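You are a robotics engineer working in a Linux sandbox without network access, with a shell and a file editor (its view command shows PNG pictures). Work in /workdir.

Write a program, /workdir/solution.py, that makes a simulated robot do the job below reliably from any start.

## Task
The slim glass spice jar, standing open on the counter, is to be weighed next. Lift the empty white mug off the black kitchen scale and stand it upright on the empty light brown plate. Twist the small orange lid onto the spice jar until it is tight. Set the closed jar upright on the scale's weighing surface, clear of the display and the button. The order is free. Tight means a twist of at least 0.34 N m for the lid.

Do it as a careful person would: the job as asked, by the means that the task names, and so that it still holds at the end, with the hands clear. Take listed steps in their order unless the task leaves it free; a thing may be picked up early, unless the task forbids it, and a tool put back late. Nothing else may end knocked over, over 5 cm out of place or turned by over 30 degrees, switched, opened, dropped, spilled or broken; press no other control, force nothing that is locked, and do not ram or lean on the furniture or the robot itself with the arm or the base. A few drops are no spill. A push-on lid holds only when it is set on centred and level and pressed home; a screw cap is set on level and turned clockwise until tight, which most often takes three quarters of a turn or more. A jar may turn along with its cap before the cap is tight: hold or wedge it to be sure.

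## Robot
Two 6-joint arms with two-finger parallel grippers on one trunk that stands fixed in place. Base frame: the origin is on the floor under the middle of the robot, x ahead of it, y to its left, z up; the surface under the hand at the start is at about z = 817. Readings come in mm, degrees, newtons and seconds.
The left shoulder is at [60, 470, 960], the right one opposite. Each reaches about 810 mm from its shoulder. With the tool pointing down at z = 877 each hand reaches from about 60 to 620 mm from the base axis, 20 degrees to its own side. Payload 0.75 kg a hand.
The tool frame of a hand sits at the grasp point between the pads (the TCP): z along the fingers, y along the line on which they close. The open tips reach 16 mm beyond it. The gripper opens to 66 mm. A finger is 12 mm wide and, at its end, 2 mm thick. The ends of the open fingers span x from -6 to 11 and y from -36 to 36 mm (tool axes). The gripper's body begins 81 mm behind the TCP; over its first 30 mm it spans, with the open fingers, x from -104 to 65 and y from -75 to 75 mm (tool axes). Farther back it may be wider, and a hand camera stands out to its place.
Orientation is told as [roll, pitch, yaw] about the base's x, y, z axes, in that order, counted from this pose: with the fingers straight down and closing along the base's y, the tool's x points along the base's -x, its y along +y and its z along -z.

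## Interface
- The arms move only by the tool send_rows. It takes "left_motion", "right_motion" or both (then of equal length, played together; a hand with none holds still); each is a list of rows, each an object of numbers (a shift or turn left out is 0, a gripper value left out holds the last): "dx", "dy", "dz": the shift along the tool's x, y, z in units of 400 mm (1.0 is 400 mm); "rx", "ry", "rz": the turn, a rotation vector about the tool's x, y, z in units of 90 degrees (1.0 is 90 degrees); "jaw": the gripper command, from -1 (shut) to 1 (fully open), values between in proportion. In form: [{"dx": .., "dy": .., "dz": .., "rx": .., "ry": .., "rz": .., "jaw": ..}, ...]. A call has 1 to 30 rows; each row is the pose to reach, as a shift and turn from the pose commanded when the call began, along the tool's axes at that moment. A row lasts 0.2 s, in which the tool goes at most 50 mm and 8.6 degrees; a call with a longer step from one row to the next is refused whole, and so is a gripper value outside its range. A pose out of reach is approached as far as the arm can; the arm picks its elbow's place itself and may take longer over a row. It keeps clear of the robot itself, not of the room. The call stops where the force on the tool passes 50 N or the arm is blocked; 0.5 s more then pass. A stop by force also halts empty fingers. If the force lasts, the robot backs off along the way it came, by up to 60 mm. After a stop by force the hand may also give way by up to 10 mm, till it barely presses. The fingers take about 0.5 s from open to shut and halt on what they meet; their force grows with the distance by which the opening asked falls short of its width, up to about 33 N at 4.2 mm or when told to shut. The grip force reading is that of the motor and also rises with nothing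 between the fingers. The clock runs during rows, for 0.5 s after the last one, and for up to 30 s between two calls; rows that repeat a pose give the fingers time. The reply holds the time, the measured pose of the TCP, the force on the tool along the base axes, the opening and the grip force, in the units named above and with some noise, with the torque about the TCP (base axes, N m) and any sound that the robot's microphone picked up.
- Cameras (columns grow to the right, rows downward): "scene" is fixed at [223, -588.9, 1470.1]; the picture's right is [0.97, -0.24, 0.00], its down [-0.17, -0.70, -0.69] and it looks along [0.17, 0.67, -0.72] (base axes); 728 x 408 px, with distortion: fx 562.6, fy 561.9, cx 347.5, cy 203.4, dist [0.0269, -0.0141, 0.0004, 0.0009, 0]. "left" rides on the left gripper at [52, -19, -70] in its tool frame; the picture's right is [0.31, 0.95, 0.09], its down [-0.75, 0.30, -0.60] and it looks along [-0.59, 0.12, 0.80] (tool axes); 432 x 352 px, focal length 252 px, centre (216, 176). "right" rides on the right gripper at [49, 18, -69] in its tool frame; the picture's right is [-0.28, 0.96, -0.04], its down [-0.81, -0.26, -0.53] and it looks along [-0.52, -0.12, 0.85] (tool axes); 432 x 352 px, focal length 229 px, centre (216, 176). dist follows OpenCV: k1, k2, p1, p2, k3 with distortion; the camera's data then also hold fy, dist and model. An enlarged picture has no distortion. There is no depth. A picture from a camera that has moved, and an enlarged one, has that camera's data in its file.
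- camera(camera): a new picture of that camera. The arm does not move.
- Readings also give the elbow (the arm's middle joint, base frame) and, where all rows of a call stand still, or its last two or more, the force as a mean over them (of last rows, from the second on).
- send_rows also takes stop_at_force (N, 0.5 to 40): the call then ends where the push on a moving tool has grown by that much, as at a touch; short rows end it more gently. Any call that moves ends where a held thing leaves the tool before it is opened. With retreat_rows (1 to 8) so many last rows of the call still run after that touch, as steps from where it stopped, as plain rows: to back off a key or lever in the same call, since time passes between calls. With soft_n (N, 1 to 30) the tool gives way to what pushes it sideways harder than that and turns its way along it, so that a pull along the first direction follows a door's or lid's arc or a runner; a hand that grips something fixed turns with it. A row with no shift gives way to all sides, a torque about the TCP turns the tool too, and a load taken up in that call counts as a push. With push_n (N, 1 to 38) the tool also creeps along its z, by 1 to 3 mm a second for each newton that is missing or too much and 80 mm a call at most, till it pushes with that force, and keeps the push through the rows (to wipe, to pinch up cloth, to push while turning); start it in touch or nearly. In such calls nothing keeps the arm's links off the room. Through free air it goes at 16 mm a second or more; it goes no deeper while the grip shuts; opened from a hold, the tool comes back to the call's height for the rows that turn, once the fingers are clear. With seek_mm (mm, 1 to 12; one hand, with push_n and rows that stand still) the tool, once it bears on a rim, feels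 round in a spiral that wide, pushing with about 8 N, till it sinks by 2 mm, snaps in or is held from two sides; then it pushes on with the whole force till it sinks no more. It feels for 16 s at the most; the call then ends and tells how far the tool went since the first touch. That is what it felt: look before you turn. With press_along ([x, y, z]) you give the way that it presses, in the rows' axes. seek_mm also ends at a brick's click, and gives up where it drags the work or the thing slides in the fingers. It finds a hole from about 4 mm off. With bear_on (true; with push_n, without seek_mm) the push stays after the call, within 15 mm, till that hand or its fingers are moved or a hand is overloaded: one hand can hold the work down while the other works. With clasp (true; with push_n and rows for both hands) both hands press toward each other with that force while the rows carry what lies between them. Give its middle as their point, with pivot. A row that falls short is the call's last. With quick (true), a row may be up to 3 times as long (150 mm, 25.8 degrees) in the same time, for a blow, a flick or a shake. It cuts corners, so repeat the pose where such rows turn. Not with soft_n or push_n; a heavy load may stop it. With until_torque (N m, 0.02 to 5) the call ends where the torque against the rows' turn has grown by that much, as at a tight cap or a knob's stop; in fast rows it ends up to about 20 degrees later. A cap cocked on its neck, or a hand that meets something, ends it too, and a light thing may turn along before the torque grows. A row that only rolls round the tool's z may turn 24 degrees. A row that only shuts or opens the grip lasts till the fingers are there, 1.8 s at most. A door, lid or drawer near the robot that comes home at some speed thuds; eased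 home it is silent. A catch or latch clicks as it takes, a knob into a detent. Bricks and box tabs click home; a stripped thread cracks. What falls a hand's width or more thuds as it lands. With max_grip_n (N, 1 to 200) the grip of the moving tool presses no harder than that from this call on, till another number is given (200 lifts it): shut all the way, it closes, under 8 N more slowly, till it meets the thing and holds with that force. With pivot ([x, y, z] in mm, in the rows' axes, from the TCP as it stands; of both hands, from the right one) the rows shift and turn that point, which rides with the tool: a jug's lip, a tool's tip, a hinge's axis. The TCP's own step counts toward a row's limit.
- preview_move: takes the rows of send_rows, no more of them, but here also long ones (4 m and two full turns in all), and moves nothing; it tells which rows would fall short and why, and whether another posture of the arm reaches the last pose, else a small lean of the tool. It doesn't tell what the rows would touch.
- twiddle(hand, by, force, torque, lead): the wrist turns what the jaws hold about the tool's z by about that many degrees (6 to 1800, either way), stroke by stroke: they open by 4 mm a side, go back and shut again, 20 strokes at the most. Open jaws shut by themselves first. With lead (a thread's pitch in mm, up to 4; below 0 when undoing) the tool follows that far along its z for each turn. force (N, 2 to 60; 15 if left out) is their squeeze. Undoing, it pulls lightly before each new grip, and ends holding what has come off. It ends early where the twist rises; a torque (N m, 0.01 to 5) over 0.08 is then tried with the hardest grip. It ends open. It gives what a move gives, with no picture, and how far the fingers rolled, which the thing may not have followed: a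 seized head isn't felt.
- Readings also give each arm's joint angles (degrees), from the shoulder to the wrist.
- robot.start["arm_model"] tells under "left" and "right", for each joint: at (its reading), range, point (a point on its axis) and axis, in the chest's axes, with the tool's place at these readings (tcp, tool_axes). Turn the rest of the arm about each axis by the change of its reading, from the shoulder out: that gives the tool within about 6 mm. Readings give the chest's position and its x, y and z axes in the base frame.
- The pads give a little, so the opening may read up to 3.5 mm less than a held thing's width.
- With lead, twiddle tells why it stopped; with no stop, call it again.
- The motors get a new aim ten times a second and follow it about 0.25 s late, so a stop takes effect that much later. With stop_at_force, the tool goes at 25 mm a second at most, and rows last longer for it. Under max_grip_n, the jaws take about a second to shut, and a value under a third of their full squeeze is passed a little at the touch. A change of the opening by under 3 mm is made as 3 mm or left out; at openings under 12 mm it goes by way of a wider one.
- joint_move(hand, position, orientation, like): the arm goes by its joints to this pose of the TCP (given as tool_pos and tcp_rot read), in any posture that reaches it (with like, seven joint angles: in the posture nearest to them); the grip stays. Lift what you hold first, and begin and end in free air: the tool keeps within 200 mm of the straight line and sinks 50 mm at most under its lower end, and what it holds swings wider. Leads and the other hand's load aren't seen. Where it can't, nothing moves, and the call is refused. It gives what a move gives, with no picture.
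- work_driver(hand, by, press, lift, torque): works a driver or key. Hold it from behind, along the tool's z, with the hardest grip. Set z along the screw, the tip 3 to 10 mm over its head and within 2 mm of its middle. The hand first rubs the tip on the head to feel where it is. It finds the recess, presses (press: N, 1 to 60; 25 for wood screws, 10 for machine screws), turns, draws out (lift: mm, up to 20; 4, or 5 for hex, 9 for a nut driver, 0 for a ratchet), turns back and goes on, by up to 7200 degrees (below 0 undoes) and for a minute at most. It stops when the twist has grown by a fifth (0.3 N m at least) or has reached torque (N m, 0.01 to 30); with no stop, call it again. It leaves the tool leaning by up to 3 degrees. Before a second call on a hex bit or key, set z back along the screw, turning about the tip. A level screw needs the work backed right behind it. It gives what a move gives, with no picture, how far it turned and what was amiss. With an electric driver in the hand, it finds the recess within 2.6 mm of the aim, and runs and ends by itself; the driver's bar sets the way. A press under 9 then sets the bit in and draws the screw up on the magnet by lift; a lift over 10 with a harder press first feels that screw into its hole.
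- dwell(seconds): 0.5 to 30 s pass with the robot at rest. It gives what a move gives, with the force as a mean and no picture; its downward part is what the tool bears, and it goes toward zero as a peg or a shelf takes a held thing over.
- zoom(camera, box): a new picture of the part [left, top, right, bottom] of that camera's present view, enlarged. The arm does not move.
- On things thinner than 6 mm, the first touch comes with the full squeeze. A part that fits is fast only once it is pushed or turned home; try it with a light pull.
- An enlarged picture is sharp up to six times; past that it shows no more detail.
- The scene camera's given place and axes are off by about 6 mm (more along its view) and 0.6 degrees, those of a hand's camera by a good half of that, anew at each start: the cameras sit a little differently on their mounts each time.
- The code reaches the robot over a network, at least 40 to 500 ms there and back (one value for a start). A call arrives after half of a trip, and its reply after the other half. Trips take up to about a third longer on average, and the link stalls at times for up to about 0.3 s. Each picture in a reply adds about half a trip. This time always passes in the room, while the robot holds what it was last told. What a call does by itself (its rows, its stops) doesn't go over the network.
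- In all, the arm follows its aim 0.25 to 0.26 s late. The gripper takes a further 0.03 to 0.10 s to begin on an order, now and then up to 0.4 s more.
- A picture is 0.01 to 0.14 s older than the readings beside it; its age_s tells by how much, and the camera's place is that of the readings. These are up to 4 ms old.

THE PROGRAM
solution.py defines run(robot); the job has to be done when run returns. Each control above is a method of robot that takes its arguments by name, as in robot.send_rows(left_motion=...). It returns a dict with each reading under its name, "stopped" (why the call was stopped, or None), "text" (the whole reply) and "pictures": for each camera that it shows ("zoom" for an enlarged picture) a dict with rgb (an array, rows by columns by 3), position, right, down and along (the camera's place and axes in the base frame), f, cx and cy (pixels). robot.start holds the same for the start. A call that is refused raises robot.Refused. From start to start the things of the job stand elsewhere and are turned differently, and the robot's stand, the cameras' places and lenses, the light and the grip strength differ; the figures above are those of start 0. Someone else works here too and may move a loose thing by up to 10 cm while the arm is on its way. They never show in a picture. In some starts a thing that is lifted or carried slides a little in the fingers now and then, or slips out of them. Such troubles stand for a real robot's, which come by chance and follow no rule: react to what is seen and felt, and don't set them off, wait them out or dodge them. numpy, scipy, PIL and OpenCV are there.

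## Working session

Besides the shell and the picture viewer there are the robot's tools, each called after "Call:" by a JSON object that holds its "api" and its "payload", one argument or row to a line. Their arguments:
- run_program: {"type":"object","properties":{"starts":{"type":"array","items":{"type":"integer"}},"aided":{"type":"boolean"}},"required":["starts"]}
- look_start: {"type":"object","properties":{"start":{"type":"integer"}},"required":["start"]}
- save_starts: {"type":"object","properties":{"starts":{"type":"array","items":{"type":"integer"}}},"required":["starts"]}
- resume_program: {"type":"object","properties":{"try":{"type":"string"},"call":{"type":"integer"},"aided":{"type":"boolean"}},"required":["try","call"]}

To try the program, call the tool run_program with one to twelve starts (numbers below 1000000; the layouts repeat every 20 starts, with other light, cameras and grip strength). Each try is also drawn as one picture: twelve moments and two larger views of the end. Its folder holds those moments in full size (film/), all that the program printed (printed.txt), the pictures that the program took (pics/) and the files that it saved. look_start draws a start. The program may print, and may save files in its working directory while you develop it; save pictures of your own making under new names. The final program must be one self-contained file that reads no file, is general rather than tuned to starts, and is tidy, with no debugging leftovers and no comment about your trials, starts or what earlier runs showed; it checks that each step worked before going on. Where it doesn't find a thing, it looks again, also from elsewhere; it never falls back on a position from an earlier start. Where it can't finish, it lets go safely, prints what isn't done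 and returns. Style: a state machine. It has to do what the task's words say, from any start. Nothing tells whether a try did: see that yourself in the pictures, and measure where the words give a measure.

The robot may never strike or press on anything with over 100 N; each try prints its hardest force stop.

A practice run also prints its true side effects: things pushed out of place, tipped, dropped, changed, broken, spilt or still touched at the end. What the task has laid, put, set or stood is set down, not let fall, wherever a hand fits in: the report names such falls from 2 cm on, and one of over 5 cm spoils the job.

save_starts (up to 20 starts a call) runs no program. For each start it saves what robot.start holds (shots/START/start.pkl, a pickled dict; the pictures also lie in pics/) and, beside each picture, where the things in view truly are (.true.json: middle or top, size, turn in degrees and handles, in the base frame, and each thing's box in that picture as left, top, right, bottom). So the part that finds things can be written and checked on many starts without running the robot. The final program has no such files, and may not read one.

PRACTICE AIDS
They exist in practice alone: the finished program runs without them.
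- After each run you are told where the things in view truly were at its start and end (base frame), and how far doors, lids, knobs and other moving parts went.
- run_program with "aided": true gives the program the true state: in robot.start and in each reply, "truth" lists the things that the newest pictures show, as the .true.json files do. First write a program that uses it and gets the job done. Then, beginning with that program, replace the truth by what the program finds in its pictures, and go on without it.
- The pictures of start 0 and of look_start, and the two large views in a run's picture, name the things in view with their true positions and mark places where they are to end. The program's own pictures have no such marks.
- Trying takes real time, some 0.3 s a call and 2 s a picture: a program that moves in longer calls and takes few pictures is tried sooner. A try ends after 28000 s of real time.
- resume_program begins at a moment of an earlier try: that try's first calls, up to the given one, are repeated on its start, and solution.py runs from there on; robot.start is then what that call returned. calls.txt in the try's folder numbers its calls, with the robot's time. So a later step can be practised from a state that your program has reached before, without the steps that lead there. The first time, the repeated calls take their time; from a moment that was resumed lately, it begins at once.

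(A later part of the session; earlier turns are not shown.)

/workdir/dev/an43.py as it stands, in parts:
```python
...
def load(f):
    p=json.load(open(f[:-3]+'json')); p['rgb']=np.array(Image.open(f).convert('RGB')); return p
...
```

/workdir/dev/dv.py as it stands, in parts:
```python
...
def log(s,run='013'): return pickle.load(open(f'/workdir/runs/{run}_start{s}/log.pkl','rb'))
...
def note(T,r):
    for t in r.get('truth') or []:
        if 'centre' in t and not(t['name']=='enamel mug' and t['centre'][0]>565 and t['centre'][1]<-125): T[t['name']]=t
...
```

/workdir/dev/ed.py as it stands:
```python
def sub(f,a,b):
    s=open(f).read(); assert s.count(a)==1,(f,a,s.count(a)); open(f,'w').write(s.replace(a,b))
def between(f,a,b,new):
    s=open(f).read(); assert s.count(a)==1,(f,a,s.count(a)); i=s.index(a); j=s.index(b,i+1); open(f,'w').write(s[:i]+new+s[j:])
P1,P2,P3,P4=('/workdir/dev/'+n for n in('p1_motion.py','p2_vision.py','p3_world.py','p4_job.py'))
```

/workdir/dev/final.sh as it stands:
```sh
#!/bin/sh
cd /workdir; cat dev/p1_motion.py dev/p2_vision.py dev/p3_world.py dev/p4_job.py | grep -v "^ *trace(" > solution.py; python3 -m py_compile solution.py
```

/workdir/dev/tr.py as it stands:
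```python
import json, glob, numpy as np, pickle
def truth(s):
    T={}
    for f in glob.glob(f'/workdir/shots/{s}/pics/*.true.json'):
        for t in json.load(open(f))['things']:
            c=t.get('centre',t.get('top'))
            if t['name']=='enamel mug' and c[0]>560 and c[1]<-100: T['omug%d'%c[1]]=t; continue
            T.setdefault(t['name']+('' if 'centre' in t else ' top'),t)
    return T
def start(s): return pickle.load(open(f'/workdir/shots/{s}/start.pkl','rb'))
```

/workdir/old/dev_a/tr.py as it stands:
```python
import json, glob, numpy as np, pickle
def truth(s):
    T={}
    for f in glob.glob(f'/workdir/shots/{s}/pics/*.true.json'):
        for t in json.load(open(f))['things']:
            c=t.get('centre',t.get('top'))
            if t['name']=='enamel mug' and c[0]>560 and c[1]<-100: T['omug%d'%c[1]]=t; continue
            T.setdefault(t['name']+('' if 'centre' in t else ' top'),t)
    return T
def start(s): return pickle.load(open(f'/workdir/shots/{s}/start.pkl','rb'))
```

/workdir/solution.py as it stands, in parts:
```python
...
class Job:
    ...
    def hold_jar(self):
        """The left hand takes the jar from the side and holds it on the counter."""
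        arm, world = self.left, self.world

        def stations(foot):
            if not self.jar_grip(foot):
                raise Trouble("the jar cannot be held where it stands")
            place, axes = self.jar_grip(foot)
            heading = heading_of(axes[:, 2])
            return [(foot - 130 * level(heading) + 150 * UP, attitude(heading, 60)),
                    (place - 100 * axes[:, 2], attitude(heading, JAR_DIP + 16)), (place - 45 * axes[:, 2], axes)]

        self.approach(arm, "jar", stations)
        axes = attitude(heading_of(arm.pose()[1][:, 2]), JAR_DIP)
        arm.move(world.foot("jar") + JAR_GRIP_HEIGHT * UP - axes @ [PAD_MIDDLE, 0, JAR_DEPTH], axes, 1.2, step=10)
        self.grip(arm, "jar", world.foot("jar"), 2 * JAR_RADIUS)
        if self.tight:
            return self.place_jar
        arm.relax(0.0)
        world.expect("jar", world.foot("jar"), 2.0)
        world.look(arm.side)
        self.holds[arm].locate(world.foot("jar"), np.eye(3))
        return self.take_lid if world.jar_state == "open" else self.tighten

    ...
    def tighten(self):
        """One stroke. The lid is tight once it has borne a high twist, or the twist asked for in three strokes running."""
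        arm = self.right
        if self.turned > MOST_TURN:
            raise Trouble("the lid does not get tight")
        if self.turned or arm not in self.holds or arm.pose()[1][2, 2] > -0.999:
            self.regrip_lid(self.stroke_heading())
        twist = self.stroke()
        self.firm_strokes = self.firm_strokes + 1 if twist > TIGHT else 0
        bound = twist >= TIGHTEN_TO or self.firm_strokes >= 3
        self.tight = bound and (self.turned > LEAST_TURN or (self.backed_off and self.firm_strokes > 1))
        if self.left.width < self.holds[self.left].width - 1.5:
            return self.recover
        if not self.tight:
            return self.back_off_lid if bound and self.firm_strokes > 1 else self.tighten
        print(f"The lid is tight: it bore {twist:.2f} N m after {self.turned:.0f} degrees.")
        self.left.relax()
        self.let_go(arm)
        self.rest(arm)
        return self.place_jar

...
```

Call:
{"api": "run_program", "payload": {
  "starts": [149,150,151,152,153,155,156,157,158,159]
}}

```text
start 149: the program ran to its end; ended at 298 s after 253 calls; force stops 0; side effects: none; picture: runs/037_start149/film.png
truly, at the start (base frame, mm): enamel mug middle [444.0, 27.0, 880.0], turned 84.0 degrees; plate top [373.0, 296.0, 831.0], turned 170.0 degrees; spice jar middle [392.0, -138.0, 872.0], turned -1.0 degrees; kitchen scale middle [425.0, 14.0, 831.0], turned -96.0 degrees; kitchen scale tare button middle [334.0, -33.0, 841.0], slid to -0.0 (shut 0.0, open 2.0); plate middle [373.0, 296.0, 834.0], turned 170.0 degrees; lid middle [543.0, -134.0, 831.0], turned 52.0 degrees; enamel mug middle [645.0, -236.0, 862.0], turned 153.0 degrees; enamel mug middle [656.0, -360.0, 862.0], turned -137.0 degrees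; teaspoon middle [637.0, -61.0, 829.0], turned 151.0 degrees; toaster browning dial middle [726.0, -102.0, 860.0], turned to 100.0 degrees (shut 0.0, open 250.0); dish brush middle [409.0, -660.0, 842.0], turned 94.0 degrees; toaster cancel button middle [727.0, -42.0, 860.0], slid to -0.0 (shut 0.0, open 2.0)
truly, at the end (base frame, mm): enamel mug middle [376.0, 309.0, 871.0], turned 83.0 degrees; plate top [374.0, 294.0, 831.0], turned 170.0 degrees; spice jar middle [440.0, 7.0, 890.0], turned -4.0 degrees; kitchen scale pan top [443.0, 12.0, 840.0], turned -96.0 degrees; plate middle [374.0, 294.0, 834.0], turned 170.0 degrees; dish brush middle [409.0, -660.0, 842.0], turned 94.0 degrees; lid middle [440.0, 7.0, 935.0], turned 169.0 degrees; kitchen scale middle [425.0, 14.0, 831.0], turned -96.0 degrees; kitchen scale tare button middle [334.0, -33.0, 841.0], slid to -0.0 (shut 0.0, open 2.0)
truly, parts that move: kitchen scale tare button slides from 0 (shut) to 2 (open) mm: -0 at the start, -0 to -0 on the way, -0 at the end; toaster browning dial turns from 0 (shut) to 250 (open) degrees: 100 at the start, 100 to 100 on the way, 100 at the end; toaster cancel button slides from 0 (shut) to 2 (open) mm: -0 at the start, -0 to -0 on the way, -0 at the end; utensil drawer slides from 0 (shut) to 380 (open) mm: 0 at the start, 0 to 0 on the way, 0 at the end; toaster lever slides from 0 (shut) to 76 (open) mm: -0 at the start, -0 to -0 on the way, -0 at the end; kettle switch turns from 0 (shut) to 14 (open) degrees: 0 at the start, 0 to 0 on the way, 0 at the end; timer dial turns from 0 (shut) to 355 (open) degrees: 0 at the start, 0 to 0 on the way, 0 at the end
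The lid is tight: it bore 0.64 N m after 331 degrees.
The job is done.

start 150: the program ran to its end; ended at 608 s after 324 calls; force stops 0; side effects: none; picture: runs/037_start150/film.png
truly, at the start (base frame, mm): enamel mug middle [450.0, 85.0, 878.0], turned 87.0 degrees; plate top [408.0, 315.0, 829.0], turned -149.0 degrees; spice jar middle [342.0, -67.0, 870.0], turned -127.0 degrees; kitchen scale pan top [450.0, 70.0, 838.0], turned -93.0 degrees; kitchen scale tare button middle [343.0, 20.0, 839.0], slid to -0.0 (shut 0.0, open 2.0); lid middle [521.0, -152.0, 829.0], turned 55.0 degrees; kitchen scale middle [432.0, 71.0, 829.0], turned -93.0 degrees; plate middle [408.0, 315.0, 832.0], turned -149.0 degrees; enamel mug middle [639.0, -156.0, 860.0], turned 154.0 degrees; teaspoon middle [600.0, 39.0, 827.0], turned 117.0 degrees; enamel mug middle [653.0, -280.0, 860.0], turned -136.0 degrees; toaster browning dial middle [716.0, -20.0, 858.0], turned to 100.0 degrees (shut 0.0, open 250.0); utensil drawer middle [538.0, -94.0, 636.0], slid to 0.0 (shut 0.0, open 380.0); toaster cancel button middle [715.0, 40.0, 858.0], slid to -0.0 (shut 0.0, open 2.0)
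truly, at the end (base frame, mm): enamel mug middle [411.0, 324.0, 869.0], turned 85.0 degrees; spice jar middle [451.0, 68.0, 888.0], turned -170.0 degrees; kitchen scale pan top [450.0, 70.0, 838.0], turned -93.0 degrees; plate middle [412.0, 313.0, 832.0], turned -149.0 degrees; dish brush middle [396.0, -605.0, 840.0], turned 98.0 degrees; lid middle [451.0, 68.0, 933.0], turned 119.0 degrees; kitchen scale middle [432.0, 71.0, 829.0], turned -93.0 degrees; kitchen scale tare button middle [343.0, 20.0, 839.0], slid to -0.0 (shut 0.0, open 2.0); measuring jug middle [595.0, 556.0, 893.0], turned -134.0 degrees
truly, parts that move: kitchen scale tare button slides from 0 (shut) to 2 (open) mm: -0 at the start, -0 to -0 on the way, -0 at the end; toaster browning dial turns from 0 (shut) to 250 (open) degrees: 100 at the start, 100 to 100 on the way, 100 at the end; utensil drawer slides from 0 (shut) to 380 (open) mm: 0 at the start, 0 to 0 on the way, 0 at the end; toaster cancel button slides from 0 (shut) to 2 (open) mm: -0 at the start, -0 to -0 on the way, -0 at the end; kettle switch turns from 0 (shut) to 14 (open) degrees: 0 at the start, 0 to 0 on the way, 0 at the end; timer dial turns from 0 (shut) to 355 (open) degrees: 0 at the start, 0 to 0 on the way, 0 at the end; toaster lever slides from 0 (shut) to 76 (open) mm: -0 at the start, -0 to -0 on the way, -0 at the end; kettle lid turns from 0 (shut) to 82 (open) degrees: -0 at the start, -0 to -0 on the way, -0 at the end
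The lid is tight: it bore 0.46 N m after 321 degrees.
The job is done.

start 151: the program ran to its end; ended at 281 s after 196 calls; force stops 0; side effects: none; picture: runs/037_start151/film.png
truly, at the start (base frame, mm): enamel mug middle [475.0, -1.0, 886.0], turned 88.0 degrees; plate top [524.0, 223.0, 837.0], turned 93.0 degrees; spice jar middle [365.0, -150.0, 878.0], turned 104.0 degrees; kitchen scale tare button middle [369.0, -68.0, 847.0], slid to -0.0 (shut 0.0, open 2.0); kitchen scale middle [456.0, -16.0, 837.0], turned -92.0 degrees; plate middle [524.0, 223.0, 840.0], turned 93.0 degrees; lid middle [552.0, -210.0, 837.0], turned 62.0 degrees; enamel mug middle [664.0, -246.0, 868.0], turned 148.0 degrees; teaspoon middle [672.0, -42.0, 835.0], turned 59.0 degrees; enamel mug middle [663.0, -371.0, 868.0], turned -142.0 degrees
truly, at the end (base frame, mm): enamel mug middle [528.0, 237.0, 877.0], turned 88.0 degrees; plate top [524.0, 223.0, 837.0], turned 93.0 degrees; spice jar middle [475.0, -18.0, 896.0], turned 102.0 degrees; kitchen scale pan top [474.0, -16.0, 846.0], turned -92.0 degrees; dish brush middle [381.0, -622.0, 848.0], turned 100.0 degrees; plate middle [524.0, 223.0, 840.0], turned 93.0 degrees; lid middle [475.0, -18.0, 941.0], turned 162.0 degrees; kitchen scale middle [456.0, -16.0, 837.0], turned -92.0 degrees
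truly, parts that move: kitchen scale tare button slides from 0 (shut) to 2 (open) mm: -0 at the start, -0 to -0 on the way, -0 at the end; toaster browning dial turns from 0 (shut) to 250 (open) degrees: 100 at the start, 100 to 100 on the way, 100 at the end; toaster cancel button slides from 0 (shut) to 2 (open) mm: -0 at the start, -0 to -0 on the way, -0 at the end; utensil drawer slides from 0 (shut) to 380 (open) mm: 0 at the start, 0 to 0 on the way, 0 at the end; toaster lever slides from 0 (shut) to 76 (open) mm: -0 at the start, -0 to -0 on the way, -0 at the end; timer dial turns from 0 (shut) to 355 (open) degrees: 0 at the start, 0 to 0 on the way, 0 at the end; kettle switch turns from 0 (shut) to 14 (open) degrees: 0 at the start, 0 to 0 on the way, 0 at the end
The lid is tight: it bore 0.71 N m after 277 degrees.
The job is done.

start 152: the program ran to its end; ended at 339 s after 240 calls; force stops 0; side effects: none; picture: runs/037_start152/film.png
truly, at the start (base frame, mm): enamel mug middle [419.0, 74.0, 874.0], turned 98.0 degrees; plate top [359.0, 333.0, 825.0], turned -132.0 degrees; spice jar middle [405.0, -68.0, 866.0], turned -30.0 degrees; kitchen scale middle [404.0, 56.0, 825.0], turned -82.0 degrees; kitchen scale tare button middle [326.0, -10.0, 836.0], slid to -0.0 (shut 0.0, open 2.0); plate middle [359.0, 333.0, 828.0], turned -132.0 degrees; lid middle [520.0, -89.0, 825.0], turned 152.0 degrees; teaspoon middle [583.0, -1.0, 824.0], turned 106.0 degrees; enamel mug middle [635.0, -145.0, 856.0], turned 157.0 degrees; enamel mug middle [655.0, -269.0, 856.0], turned -133.0 degrees; toaster cancel button middle [702.0, 54.0, 854.0], slid to -0.0 (shut 0.0, open 2.0); toaster browning dial middle [706.0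, -6.0, 854.0], turned to 100.0 degrees (shut 0.0, open 250.0)
truly, at the end (base frame, mm): enamel mug middle [361.0, 344.0, 865.0], turned 100.0 degrees; spice jar middle [421.0, 58.0, 884.0], turned -43.0 degrees; kitchen scale pan top [422.0, 59.0, 834.0], turned -82.0 degrees; plate middle [359.0, 333.0, 828.0], turned -132.0 degrees; dish brush middle [410.0, -619.0, 836.0], turned 91.0 degrees; lid middle [421.0, 58.0, 929.0], turned -40.0 degrees; kitchen scale middle [404.0, 56.0, 825.0], turned -82.0 degrees; kitchen scale tare button middle [326.0, -10.0, 836.0], slid to -0.0 (shut 0.0, open 2.0); measuring jug middle [553.0, 569.0, 889.0], turned -18.0 degrees
truly, parts that move: kitchen scale tare button slides from 0 (shut) to 2 (open) mm: -0 at the start, -0 to -0 on the way, -0 at the end; toaster cancel button slides from 0 (shut) to 2 (open) mm: -0 at the start, -0 to -0 on the way, -0 at the end; toaster browning dial turns from 0 (shut) to 250 (open) degrees: 100 at the start, 100 to 100 on the way, 100 at the end; utensil drawer slides from 0 (shut) to 380 (open) mm: 0 at the start, 0 to 0 on the way, 0 at the end; kettle switch turns from 0 (shut) to 14 (open) degrees: 0 at the start, 0 to 0 on the way, 0 at the end; toaster lever slides from 0 (shut) to 76 (open) mm: -0 at the start, -0 to -0 on the way, -0 at the end; timer dial turns from 0 (shut) to 355 (open) degrees: 0 at the start, 0 to 0 on the way, 0 at the end; right hob knob turns from 0 (shut) to 175 (open) degrees: 0 at the start, 0 to 0 on the way, 0 at the end
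The lid is tight: it bore 0.62 N m after 318 degrees.
The job is done.

start 153: the program ran to its end; ended at 273 s after 215 calls; force stops 0; side effects: none; picture: runs/037_start153/film.png
truly, at the start (base frame, mm): enamel mug middle [466.0, 47.0, 888.0], turned 75.0 degrees; plate top [500.0, 259.0, 839.0], turned 79.0 degrees; spice jar middle [364.0, -116.0, 880.0], turned -159.0 degrees; kitchen scale tare button middle [347.0, 7.0, 849.0], slid to -0.0 (shut 0.0, open 2.0); kitchen scale middle [445.0, 37.0, 839.0], turned -105.0 degrees; lid middle [452.0, -133.0, 839.0], turned 92.0 degrees; plate middle [500.0, 259.0, 842.0], turned 79.0 degrees; teaspoon middle [613.0, -76.0, 837.0], turned 108.0 degrees; enamel mug middle [629.0, -224.0, 870.0], turned 149.0 degrees; enamel mug middle [631.0, -349.0, 870.0], turned -141.0 degrees
truly, at the end (base frame, mm): enamel mug middle [501.0, 274.0, 879.0], turned 79.0 degrees; plate top [500.0, 259.0, 839.0], turned 79.0 degrees; spice jar middle [465.0, 31.0, 898.0], turned -159.0 degrees; kitchen scale pan top [462.0, 32.0, 848.0], turned -105.0 degrees; dish brush middle [353.0, -654.0, 850.0], turned 102.0 degrees; plate middle [500.0, 259.0, 842.0], turned 79.0 degrees; lid middle [465.0, 31.0, 942.0], turned -132.0 degrees; kitchen scale tare button middle [347.0, 7.0, 849.0], slid to -0.0 (shut 0.0, open 2.0); kitchen scale middle [445.0, 37.0, 839.0], turned -105.0 degrees
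truly, parts that move: kitchen scale tare button slides from 0 (shut) to 2 (open) mm: -0 at the start, -0 to -0 on the way, -0 at the end; toaster browning dial turns from 0 (shut) to 250 (open) degrees: 100 at the start, 100 to 100 on the way, 100 at the end; toaster cancel button slides from 0 (shut) to 2 (open) mm: -0 at the start, -0 to -0 on the way, -0 at the end; utensil drawer slides from 0 (shut) to 380 (open) mm: 0 at the start, 0 to 0 on the way, 0 at the end; toaster lever slides from 0 (shut) to 76 (open) mm: -0 at the start, -0 to -0 on the way, -0 at the end; kettle switch turns from 0 (shut) to 14 (open) degrees: 0 at the start, 0 to 0 on the way, 0 at the end; timer dial turns from 0 (shut) to 355 (open) degrees: 0 at the start, 0 to 0 on the way, 0 at the end
The lid is tight: it bore 0.76 N m after 298 degrees.
The job is done.

start 155: the program ran to its end; ended at 327 s after 271 calls; force stops 0; side effects: none; picture: runs/037_start155/film.png
truly, at the start (base frame, mm): enamel mug middle [478.0, -5.0, 887.0], turned 90.0 degrees; plate top [527.0, 235.0, 838.0], turned 13.0 degrees; spice jar middle [349.0, -147.0, 879.0], turned 119.0 degrees; kitchen scale pan top [478.0, -20.0, 847.0], turned -90.0 degrees; lid middle [445.0, -191.0, 838.0], turned 83.0 degrees; kitchen scale tare button middle [374.0, -74.0, 848.0], slid to -0.0 (shut 0.0, open 2.0); kitchen scale middle [460.0, -20.0, 838.0], turned -90.0 degrees; plate middle [527.0, 235.0, 841.0], turned 13.0 degrees; enamel mug middle [639.0, -252.0, 869.0], turned 146.0 degrees; enamel mug middle [634.0, -377.0, 869.0], turned -144.0 degrees; teaspoon middle [651.0, -70.0, 836.0], turned 76.0 degrees; toaster browning dial middle [734.0, -128.0, 867.0], turned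 to 100.0 degrees (shut 0.0, open 250.0); utensil drawer middle [548.0, -176.0, 645.0], slid to 0.0 (shut 0.0, open 380.0); toaster cancel button middle [743.0, -69.0, 867.0], slid to -0.0 (shut 0.0, open 2.0)
truly, at the end (base frame, mm): enamel mug middle [533.0, 248.0, 878.0], turned 90.0 degrees; plate top [527.0, 235.0, 838.0], turned 13.0 degrees; spice jar middle [477.0, -20.0, 897.0], turned 82.0 degrees; kitchen scale pan top [478.0, -20.0, 847.0], turned -90.0 degrees; dish brush middle [349.0, -691.0, 849.0], turned 85.0 degrees; plate middle [527.0, 235.0, 841.0], turned 13.0 degrees; lid middle [477.0, -20.0, 942.0], turned 122.0 degrees
truly, parts that move: kitchen scale tare button slides from 0 (shut) to 2 (open) mm: -0 at the start, -0 to -0 on the way, -0 at the end; toaster browning dial turns from 0 (shut) to 250 (open) degrees: 100 at the start, 100 to 100 on the way, 100 at the end; utensil drawer slides from 0 (shut) to 380 (open) mm: 0 at the start, 0 to 0 on the way, 0 at the end; toaster cancel button slides from 0 (shut) to 2 (open) mm: -0 at the start, -0 to -0 on the way, -0 at the end; toaster lever slides from 0 (shut) to 76 (open) mm: -0 at the start, -0 to -0 on the way, -0 at the end; kettle switch turns from 0 (shut) to 14 (open) degrees: 0 at the start, 0 to 0 on the way, 0 at the end; timer dial turns from 0 (shut) to 355 (open) degrees: 0 at the start, 0 to 0 on the way, 0 at the end
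The job is done.

start 156: the program ran to its end; ended at 294 s after 212 calls; force stops 0; side effects: none; picture: runs/037_start156/film.png
truly, at the start (base frame, mm): enamel mug middle [448.0, -2.0, 878.0], turned 85.0 degrees; plate top [422.0, 193.0, 829.0], turned -76.0 degrees; spice jar middle [347.0, -152.0, 870.0], turned 86.0 degrees; kitchen scale tare button middle [338.0, -63.0, 839.0], slid to -0.0 (shut 0.0, open 2.0); kitchen scale middle [429.0, -16.0, 829.0], turned -95.0 degrees; plate middle [422.0, 193.0, 832.0], turned -76.0 degrees; lid middle [499.0, -267.0, 829.0], turned 64.0 degrees
truly, at the end (base frame, mm): enamel mug middle [426.0, 203.0, 869.0], turned 80.0 degrees; spice jar middle [445.0, -19.0, 888.0], turned 70.0 degrees; kitchen scale pan top [447.0, -17.0, 838.0], turned -95.0 degrees; dish brush middle [310.0, -737.0, 840.0], turned 89.0 degrees; plate middle [425.0, 190.0, 832.0], turned -76.0 degrees; lid middle [445.0, -19.0, 933.0], turned 146.0 degrees; kitchen scale middle [429.0, -16.0, 829.0], turned -95.0 degrees; kitchen scale tare button middle [338.0, -63.0, 839.0], slid to -0.0 (shut 0.0, open 2.0)
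truly, parts that move: kitchen scale tare button slides from 0 (shut) to 2 (open) mm: -0 at the start, -0 to -0 on the way, -0 at the end; toaster browning dial turns from 0 (shut) to 250 (open) degrees: 100 at the start, 100 to 100 on the way, 100 at the end; toaster cancel button slides from 0 (shut) to 2 (open) mm: -0 at the start, -0 to -0 on the way, -0 at the end; toaster lever slides from 0 (shut) to 76 (open) mm: -0 at the start, -0 to -0 on the way, -0 at the end; kettle switch turns from 0 (shut) to 14 (open) degrees: 0 at the start, 0 to 0 on the way, 0 at the end; utensil drawer slides from 0 (shut) to 380 (open) mm: 0 at the start, 0 to 0 on the way, 0 at the end; timer dial turns from 0 (shut) to 355 (open) degrees: 0 at the start, 0 to 0 on the way, 0 at the end
The lid is tight: it bore 0.64 N m after 293 degrees.
The job is done.

start 157: the program ran to its end; ended at 297 s after 211 calls; force stops 0; side effects: none; picture: runs/037_start157/film.png
truly, at the start (base frame, mm): enamel mug middle [422.0, 37.0, 881.0], turned 87.0 degrees; plate top [476.0, 295.0, 832.0], turned 97.0 degrees; spice jar middle [393.0, -100.0, 873.0], turned 177.0 degrees; kitchen scale tare button middle [315.0, -28.0, 842.0], slid to -0.0 (shut 0.0, open 2.0); kitchen scale middle [404.0, 23.0, 832.0], turned -93.0 degrees; lid middle [501.0, -141.0, 832.0], turned 148.0 degrees; plate middle [476.0, 295.0, 835.0], turned 97.0 degrees; enamel mug middle [620.0, -196.0, 863.0], turned 156.0 degrees; teaspoon middle [587.0, -61.0, 830.0], turned 96.0 degrees; enamel mug middle [637.0, -320.0, 863.0], turned -134.0 degrees
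truly, at the end (base frame, mm): enamel mug middle [475.0, 304.0, 872.0], turned 87.0 degrees; spice jar middle [423.0, 19.0, 891.0], turned 176.0 degrees; kitchen scale pan top [422.0, 22.0, 841.0], turned -93.0 degrees; dish brush middle [389.0, -664.0, 843.0], turned 93.0 degrees; plate middle [476.0, 295.0, 835.0], turned 97.0 degrees; measuring jug middle [493.0, 558.0, 895.0], turned -119.0 degrees; lid middle [423.0, 19.0, 935.0], turned -50.0 degrees; kitchen scale middle [404.0, 23.0, 832.0], turned -93.0 degrees
truly, parts that move: kitchen scale tare button slides from 0 (shut) to 2 (open) mm: -0 at the start, -0 to -0 on the way, -0 at the end; toaster browning dial turns from 0 (shut) to 250 (open) degrees: 100 at the start, 100 to 100 on the way, 100 at the end; toaster cancel button slides from 0 (shut) to 2 (open) mm: -0 at the start, -0 to -0 on the way, -0 at the end; kettle switch turns from 0 (shut) to 14 (open) degrees: 0 at the start, 0 to 0 on the way, 0 at the end; toaster lever slides from 0 (shut) to 76 (open) mm: -0 at the start, -0 to -0 on the way, -0 at the end; utensil drawer slides from 0 (shut) to 380 (open) mm: 0 at the start, 0 to 0 on the way, 0 at the end; timer dial turns from 0 (shut) to 355 (open) degrees: 0 at the start, 0 to 0 on the way, 0 at the end; right hob knob turns from 0 (shut) to 175 (open) degrees: 0 at the start, 0 to 0 on the way, 0 at the end
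The lid is tight: it bore 0.72 N m after 274 degrees.
The job is done.

start 158: the program ran to its end; ended at 398 s after 237 calls; force stops 0; side effects: none; picture: runs/037_start158/film.png
truly, at the start (base frame, mm): enamel mug middle [471.0, 19.0, 873.0], turned 89.0 degrees; plate top [538.0, 250.0, 824.0], turned -9.0 degrees; spice jar middle [428.0, -151.0, 865.0], turned 160.0 degrees; kitchen scale tare button middle [366.0, -50.0, 834.0], slid to -0.0 (shut 0.0, open 2.0); kitchen scale middle [453.0, 4.0, 824.0], turned -91.0 degrees; plate middle [538.0, 250.0, 827.0], turned -9.0 degrees; lid middle [486.0, -203.0, 824.0], turned 137.0 degrees; teaspoon middle [645.0, -102.0, 822.0], turned 135.0 degrees
truly, at the end (base frame, mm): enamel mug middle [547.0, 266.0, 864.0], turned 90.0 degrees; plate top [541.0, 248.0, 824.0], turned -9.0 degrees; spice jar middle [473.0, 3.0, 883.0], turned 160.0 degrees; kitchen scale pan top [471.0, 4.0, 833.0], turned -91.0 degrees; dish brush middle [388.0, -631.0, 835.0], turned 91.0 degrees; plate middle [541.0, 248.0, 827.0], turned -9.0 degrees; lid middle [473.0, 3.0, 928.0], turned -108.0 degrees; kitchen scale middle [453.0, 4.0, 824.0], turned -91.0 degrees; kitchen scale tare button middle [366.0, -50.0, 834.0], slid to -0.0 (shut 0.0, open 2.0)
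truly, parts that move: kitchen scale tare button slides from 0 (shut) to 2 (open) mm: -0 at the start, -0 to -0 on the way, -0 at the end; toaster browning dial turns from 0 (shut) to 250 (open) degrees: 100 at the start, 100 to 100 on the way, 100 at the end; toaster cancel button slides from 0 (shut) to 2 (open) mm: -0 at the start, -0 to -0 on the way, -0 at the end; utensil drawer slides from 0 (shut) to 380 (open) mm: 0 at the start, 0 to 0 on the way, 0 at the end; toaster lever slides from 0 (shut) to 76 (open) mm: -0 at the start, -0 to -0 on the way, -0 at the end; kettle switch turns from 0 (shut) to 14 (open) degrees: 0 at the start, 0 to 0 on the way, 0 at the end; timer dial turns from 0 (shut) to 355 (open) degrees: 0 at the start, 0 to 0 on the way, 0 at the end; kettle lid turns from 0 (shut) to 82 (open) degrees: -0 at the start, -0 to -0 on the way, -0 at the end
The lid is tight: it bore 0.79 N m after 276 degrees.
The job is done.

start 159: the program ran to its end; ended at 259 s after 203 calls; force stops 0; side effects: none; picture: runs/037_start159/film.png
truly, at the start (base frame, mm): enamel mug middle [484.0, 37.0, 880.0], turned 81.0 degrees; plate top [568.0, 295.0, 830.0], turned -177.0 degrees; spice jar middle [402.0, -110.0, 872.0], turned 75.0 degrees; kitchen scale tare button middle [370.0, -16.0, 841.0], slid to -0.0 (shut 0.0, open 2.0); kitchen scale middle [464.0, 25.0, 831.0], turned -99.0 degrees; lid middle [485.0, -116.0, 831.0], turned 62.0 degrees; plate middle [568.0, 295.0, 833.0], turned -177.0 degrees; enamel mug middle [658.0, -212.0, 862.0], turned 147.0 degrees; teaspoon middle [651.0, -49.0, 829.0], turned 34.0 degrees; enamel mug middle [657.0, -337.0, 862.0], turned -143.0 degrees
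truly, at the end (base frame, mm): enamel mug middle [565.0, 309.0, 870.0], turned 85.0 degrees; plate top [568.0, 295.0, 830.0], turned -177.0 degrees; spice jar middle [482.0, 22.0, 890.0], turned 76.0 degrees; kitchen scale pan top [481.0, 22.0, 840.0], turned -99.0 degrees; dish brush middle [356.0, -605.0, 841.0], turned 90.0 degrees; plate middle [568.0, 295.0, 833.0], turned -177.0 degrees; lid middle [482.0, 22.0, 934.0], turned 169.0 degrees; kitchen scale tare button middle [370.0, -16.0, 841.0], slid to -0.0 (shut 0.0, open 2.0); kitchen scale middle [464.0, 25.0, 831.0], turned -99.0 degrees
truly, parts that move: kitchen scale tare button slides from 0 (shut) to 2 (open) mm: -0 at the start, -0 to -0 on the way, -0 at the end; toaster browning dial turns from 0 (shut) to 250 (open) degrees: 100 at the start, 100 to 100 on the way, 100 at the end; toaster cancel button slides from 0 (shut) to 2 (open) mm: -0 at the start, -0 to -0 on the way, -0 at the end; utensil drawer slides from 0 (shut) to 380 (open) mm: 0 at the start, 0 to 0 on the way, 0 at the end; kettle switch turns from 0 (shut) to 14 (open) degrees: 0 at the start, 0 to 0 on the way, 0 at the end; toaster lever slides from 0 (shut) to 76 (open) mm: -0 at the start, -0 to -0 on the way, -0 at the end; timer dial turns from 0 (shut) to 355 (open) degrees: 0 at the start, 0 to 0 on the way, 0 at the end
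The lid is tight: it bore 0.68 N m after 282 degrees.
The job is done.
```

```bash
cd /workdir/dev && export OMP_NUM_THREADS=1 && cat > an56.py <<'EOF'
from dv import *
import os
for d in sorted(glob.glob('../runs/*_start*')):
    s=int(d.split('start')[1].split('_')[0])
    if s%20 not in(15,10) or not os.path.exists(d+'/log.pkl'): continue
    T={}
    for n,kw,r in pickle.load(open(d+'/log.pkl','rb')): note(T,r)
    pr=[l.strip()[:150] for l in open(d+'/printed.txt') if 'tight' in l]
    if 'lid' in T and 'spice jar' in T and abs(T['lid']['centre'][2]-T['spice jar']['centre'][2]-45)<4:
        print(d,s%20,'lid-jar %.0f'%((T['lid']['yaw']-T['spice jar']['yaw'])%360),'dz %.1f'%(T['lid']['centre'][2]-T['spice jar']['centre'][2]),pr[-1:] )
print('155:',(122-82)%360,' 150:',(119+170)%360)
EOF
python an56.py; for s in 155 150; do ls ../runs/037_start$s/pics | grep png | sed 's/.png//' | tr '\n' ' '; echo; done
```

```text
../runs/015_start35 15 lid-jar 41 dz 45.0 []
../runs/016_start35 15 lid-jar 39 dz 45.0 []
../runs/018_start50 10 lid-jar 230 dz 45.0 []
../runs/018_start55 15 lid-jar 38 dz 45.0 []
../runs/023_start70 10 lid-jar 301 dz 45.0 []
../runs/024_start75 15 lid-jar 40 dz 45.0 []
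../runs/025_start70 10 lid-jar 274 dz 45.0 []
../runs/027_start110 10 lid-jar 289 dz 45.0 []
../runs/028_start110 10 lid-jar 288 dz 45.0 []
155: 40  150: 289
000_left 000_right 000_scene 003_scene 004_zoom 006_zoom 007_zoom 011_right 013_right 016_right 020_left 022_left 025_left 027_left 029_left 035_left 038_left 040_left 042_left 045_left 047_left 049_left 052_left 054_left 056_left 059_left 060_zoom 075_left 079_scene 081_left 084_left 086_left 093_left 097_right 099_right 107_right 108_right 263_scene 265_left 267_left 269_left 273_zoom 276_left 278_left 280_left 282_left 284_left 286_left 288_left 290_left 291_zoom 304_left 307_scene 
000_left 000_right 000_scene 003_scene 004_zoom 006_zoom 007_zoom 013_right 016_right 018_right 022_left 025_left 027_left 030_left 032_left 036_left 038_left 045_left 047_left 050_left 055_left 057_left 060_left 062_left 065_left 067_left 070_left 072_left 074_left 076_zoom 094_left 098_scene 099_zoom 100_scene 104_right 105_scene 107_right 108_scene 111_right 116_left 118_left 121_left 127_left 131_right 133_right 139_right 140_right 261_scene 262_zoom 263_scene 267_right 268_scene 270_right 271_scene 274_right 278_left 281_left 283_left 289_left 313_zoom 315_left 317_left 319_left 321_left 323_left 325_left 327_left 330_left 331_zoom 345_left 348_scene 349_zoom 350_scene 354_right 355_scene 357_right 358_scene 361_right 
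```

View /workdir/runs/037_start155/film.png

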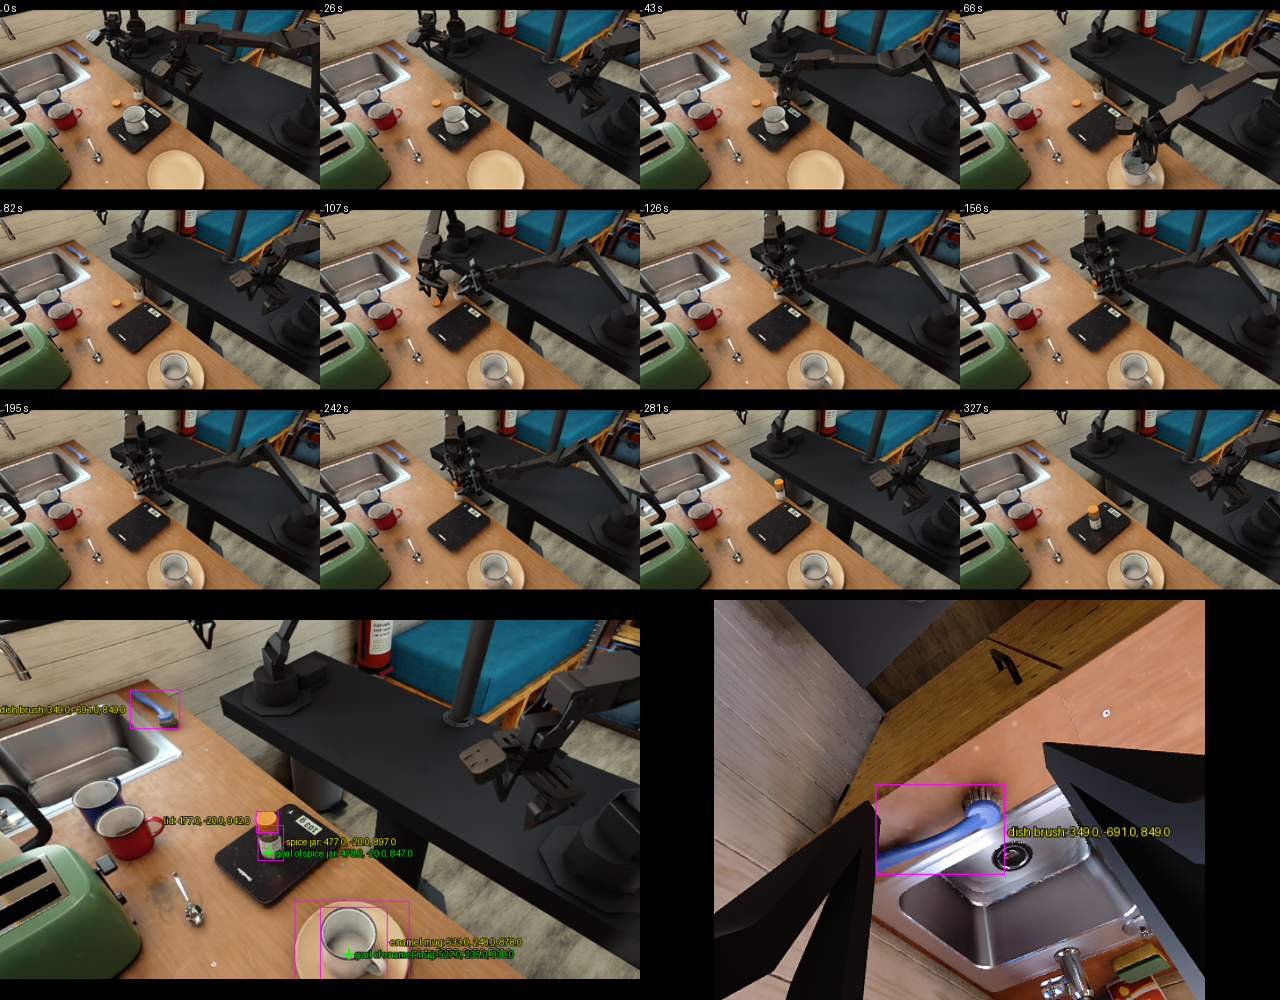

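```bash
cd /workdir/dev && export OMP_NUM_THREADS=1 && md5sum ../solution.py && cat > an56.py <<'EOF'
from dv import *
import os
for d in sorted(glob.glob('../runs/*_start*')):
    s=int(d.split('start')[1].split('_')[0])
    if s%20 not in(15,10) or not os.path.exists(d+'/log.pkl'): continue
    rel=[]; peak=0
    for k,(n,kw,r) in enumerate(pickle.load(open(d+'/log.pkl','rb'))):
        T={}; note(T,r)
        if 'right_torque' in r and 30<r['right_grip_width']<45 and r['left_grip_width']<50: peak=max(peak,r['right_torque'][2])
        if 'lid' in T and 'spice jar' in T and abs(T['lid']['centre'][2]-T['spice jar']['centre'][2]-45)<2:
            rel.append((k,round((T['lid']['yaw']-T['spice jar']['yaw'])%360)))
    print(d[8:],'layout',s%20,'peak torque %.2f'%peak,rel[-2:])
EOF
python an56.py
```

```text
19cd23c04133075e9b36965d135b9423  ../solution.py
013_start35 layout 15 peak torque 0.00 []
014_start35 layout 15 peak torque 0.00 []
015_start35 layout 15 peak torque 0.72 [(383, 41), (384, 41)]
016_start35 layout 15 peak torque 0.87 [(228, 39), (229, 39)]
018_start50 layout 10 peak torque 0.79 [(249, 230), (250, 230)]
018_start55 layout 15 peak torque 0.91 [(210, 38), (211, 38)]
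023_start70 layout 10 peak torque 0.78 [(306, 301), (307, 301)]
024_start75 layout 15 peak torque 0.75 [(204, 40), (205, 40)]
025_start70 layout 10 peak torque 0.78 [(201, 274), (202, 274)]
027_start110 layout 10 peak torque 0.84 [(278, 289), (279, 289)]
028_start110 layout 10 peak torque 0.72 [(322, 288), (323, 288)]
```

```bash
cd /workdir/dev && cat > e64.py <<'EOF'
from ed import *
line='''print(f"The lid is tight: it bore {twist:.2f} N m after {self.turned:.0f} degrees.")\n'''
sub(P4,'        '+line,'')
sub(P4,'''        if self.left.width < self.holds[self.left].width - 1.5:
''','''        if self.tight:
            '''+line+'''        if self.left.width < self.holds[self.left].width - 1.5:
''')
EOF
python e64.py && sh final.sh && cp ../solution.py ../tmp/solution_038.py && md5sum ../solution.py && diff ../tmp/solution_037.py ../solution.py
```

```text
a3ffaf11d78b1181614c8de568249098  ../solution.py
1527a1528,1529
>         if self.tight:
>             print(f"The lid is tight: it bore {twist:.2f} N m after {self.turned:.0f} degrees.")
1532d1533
<         print(f"The lid is tight: it bore {twist:.2f} N m after {self.turned:.0f} degrees.")
```

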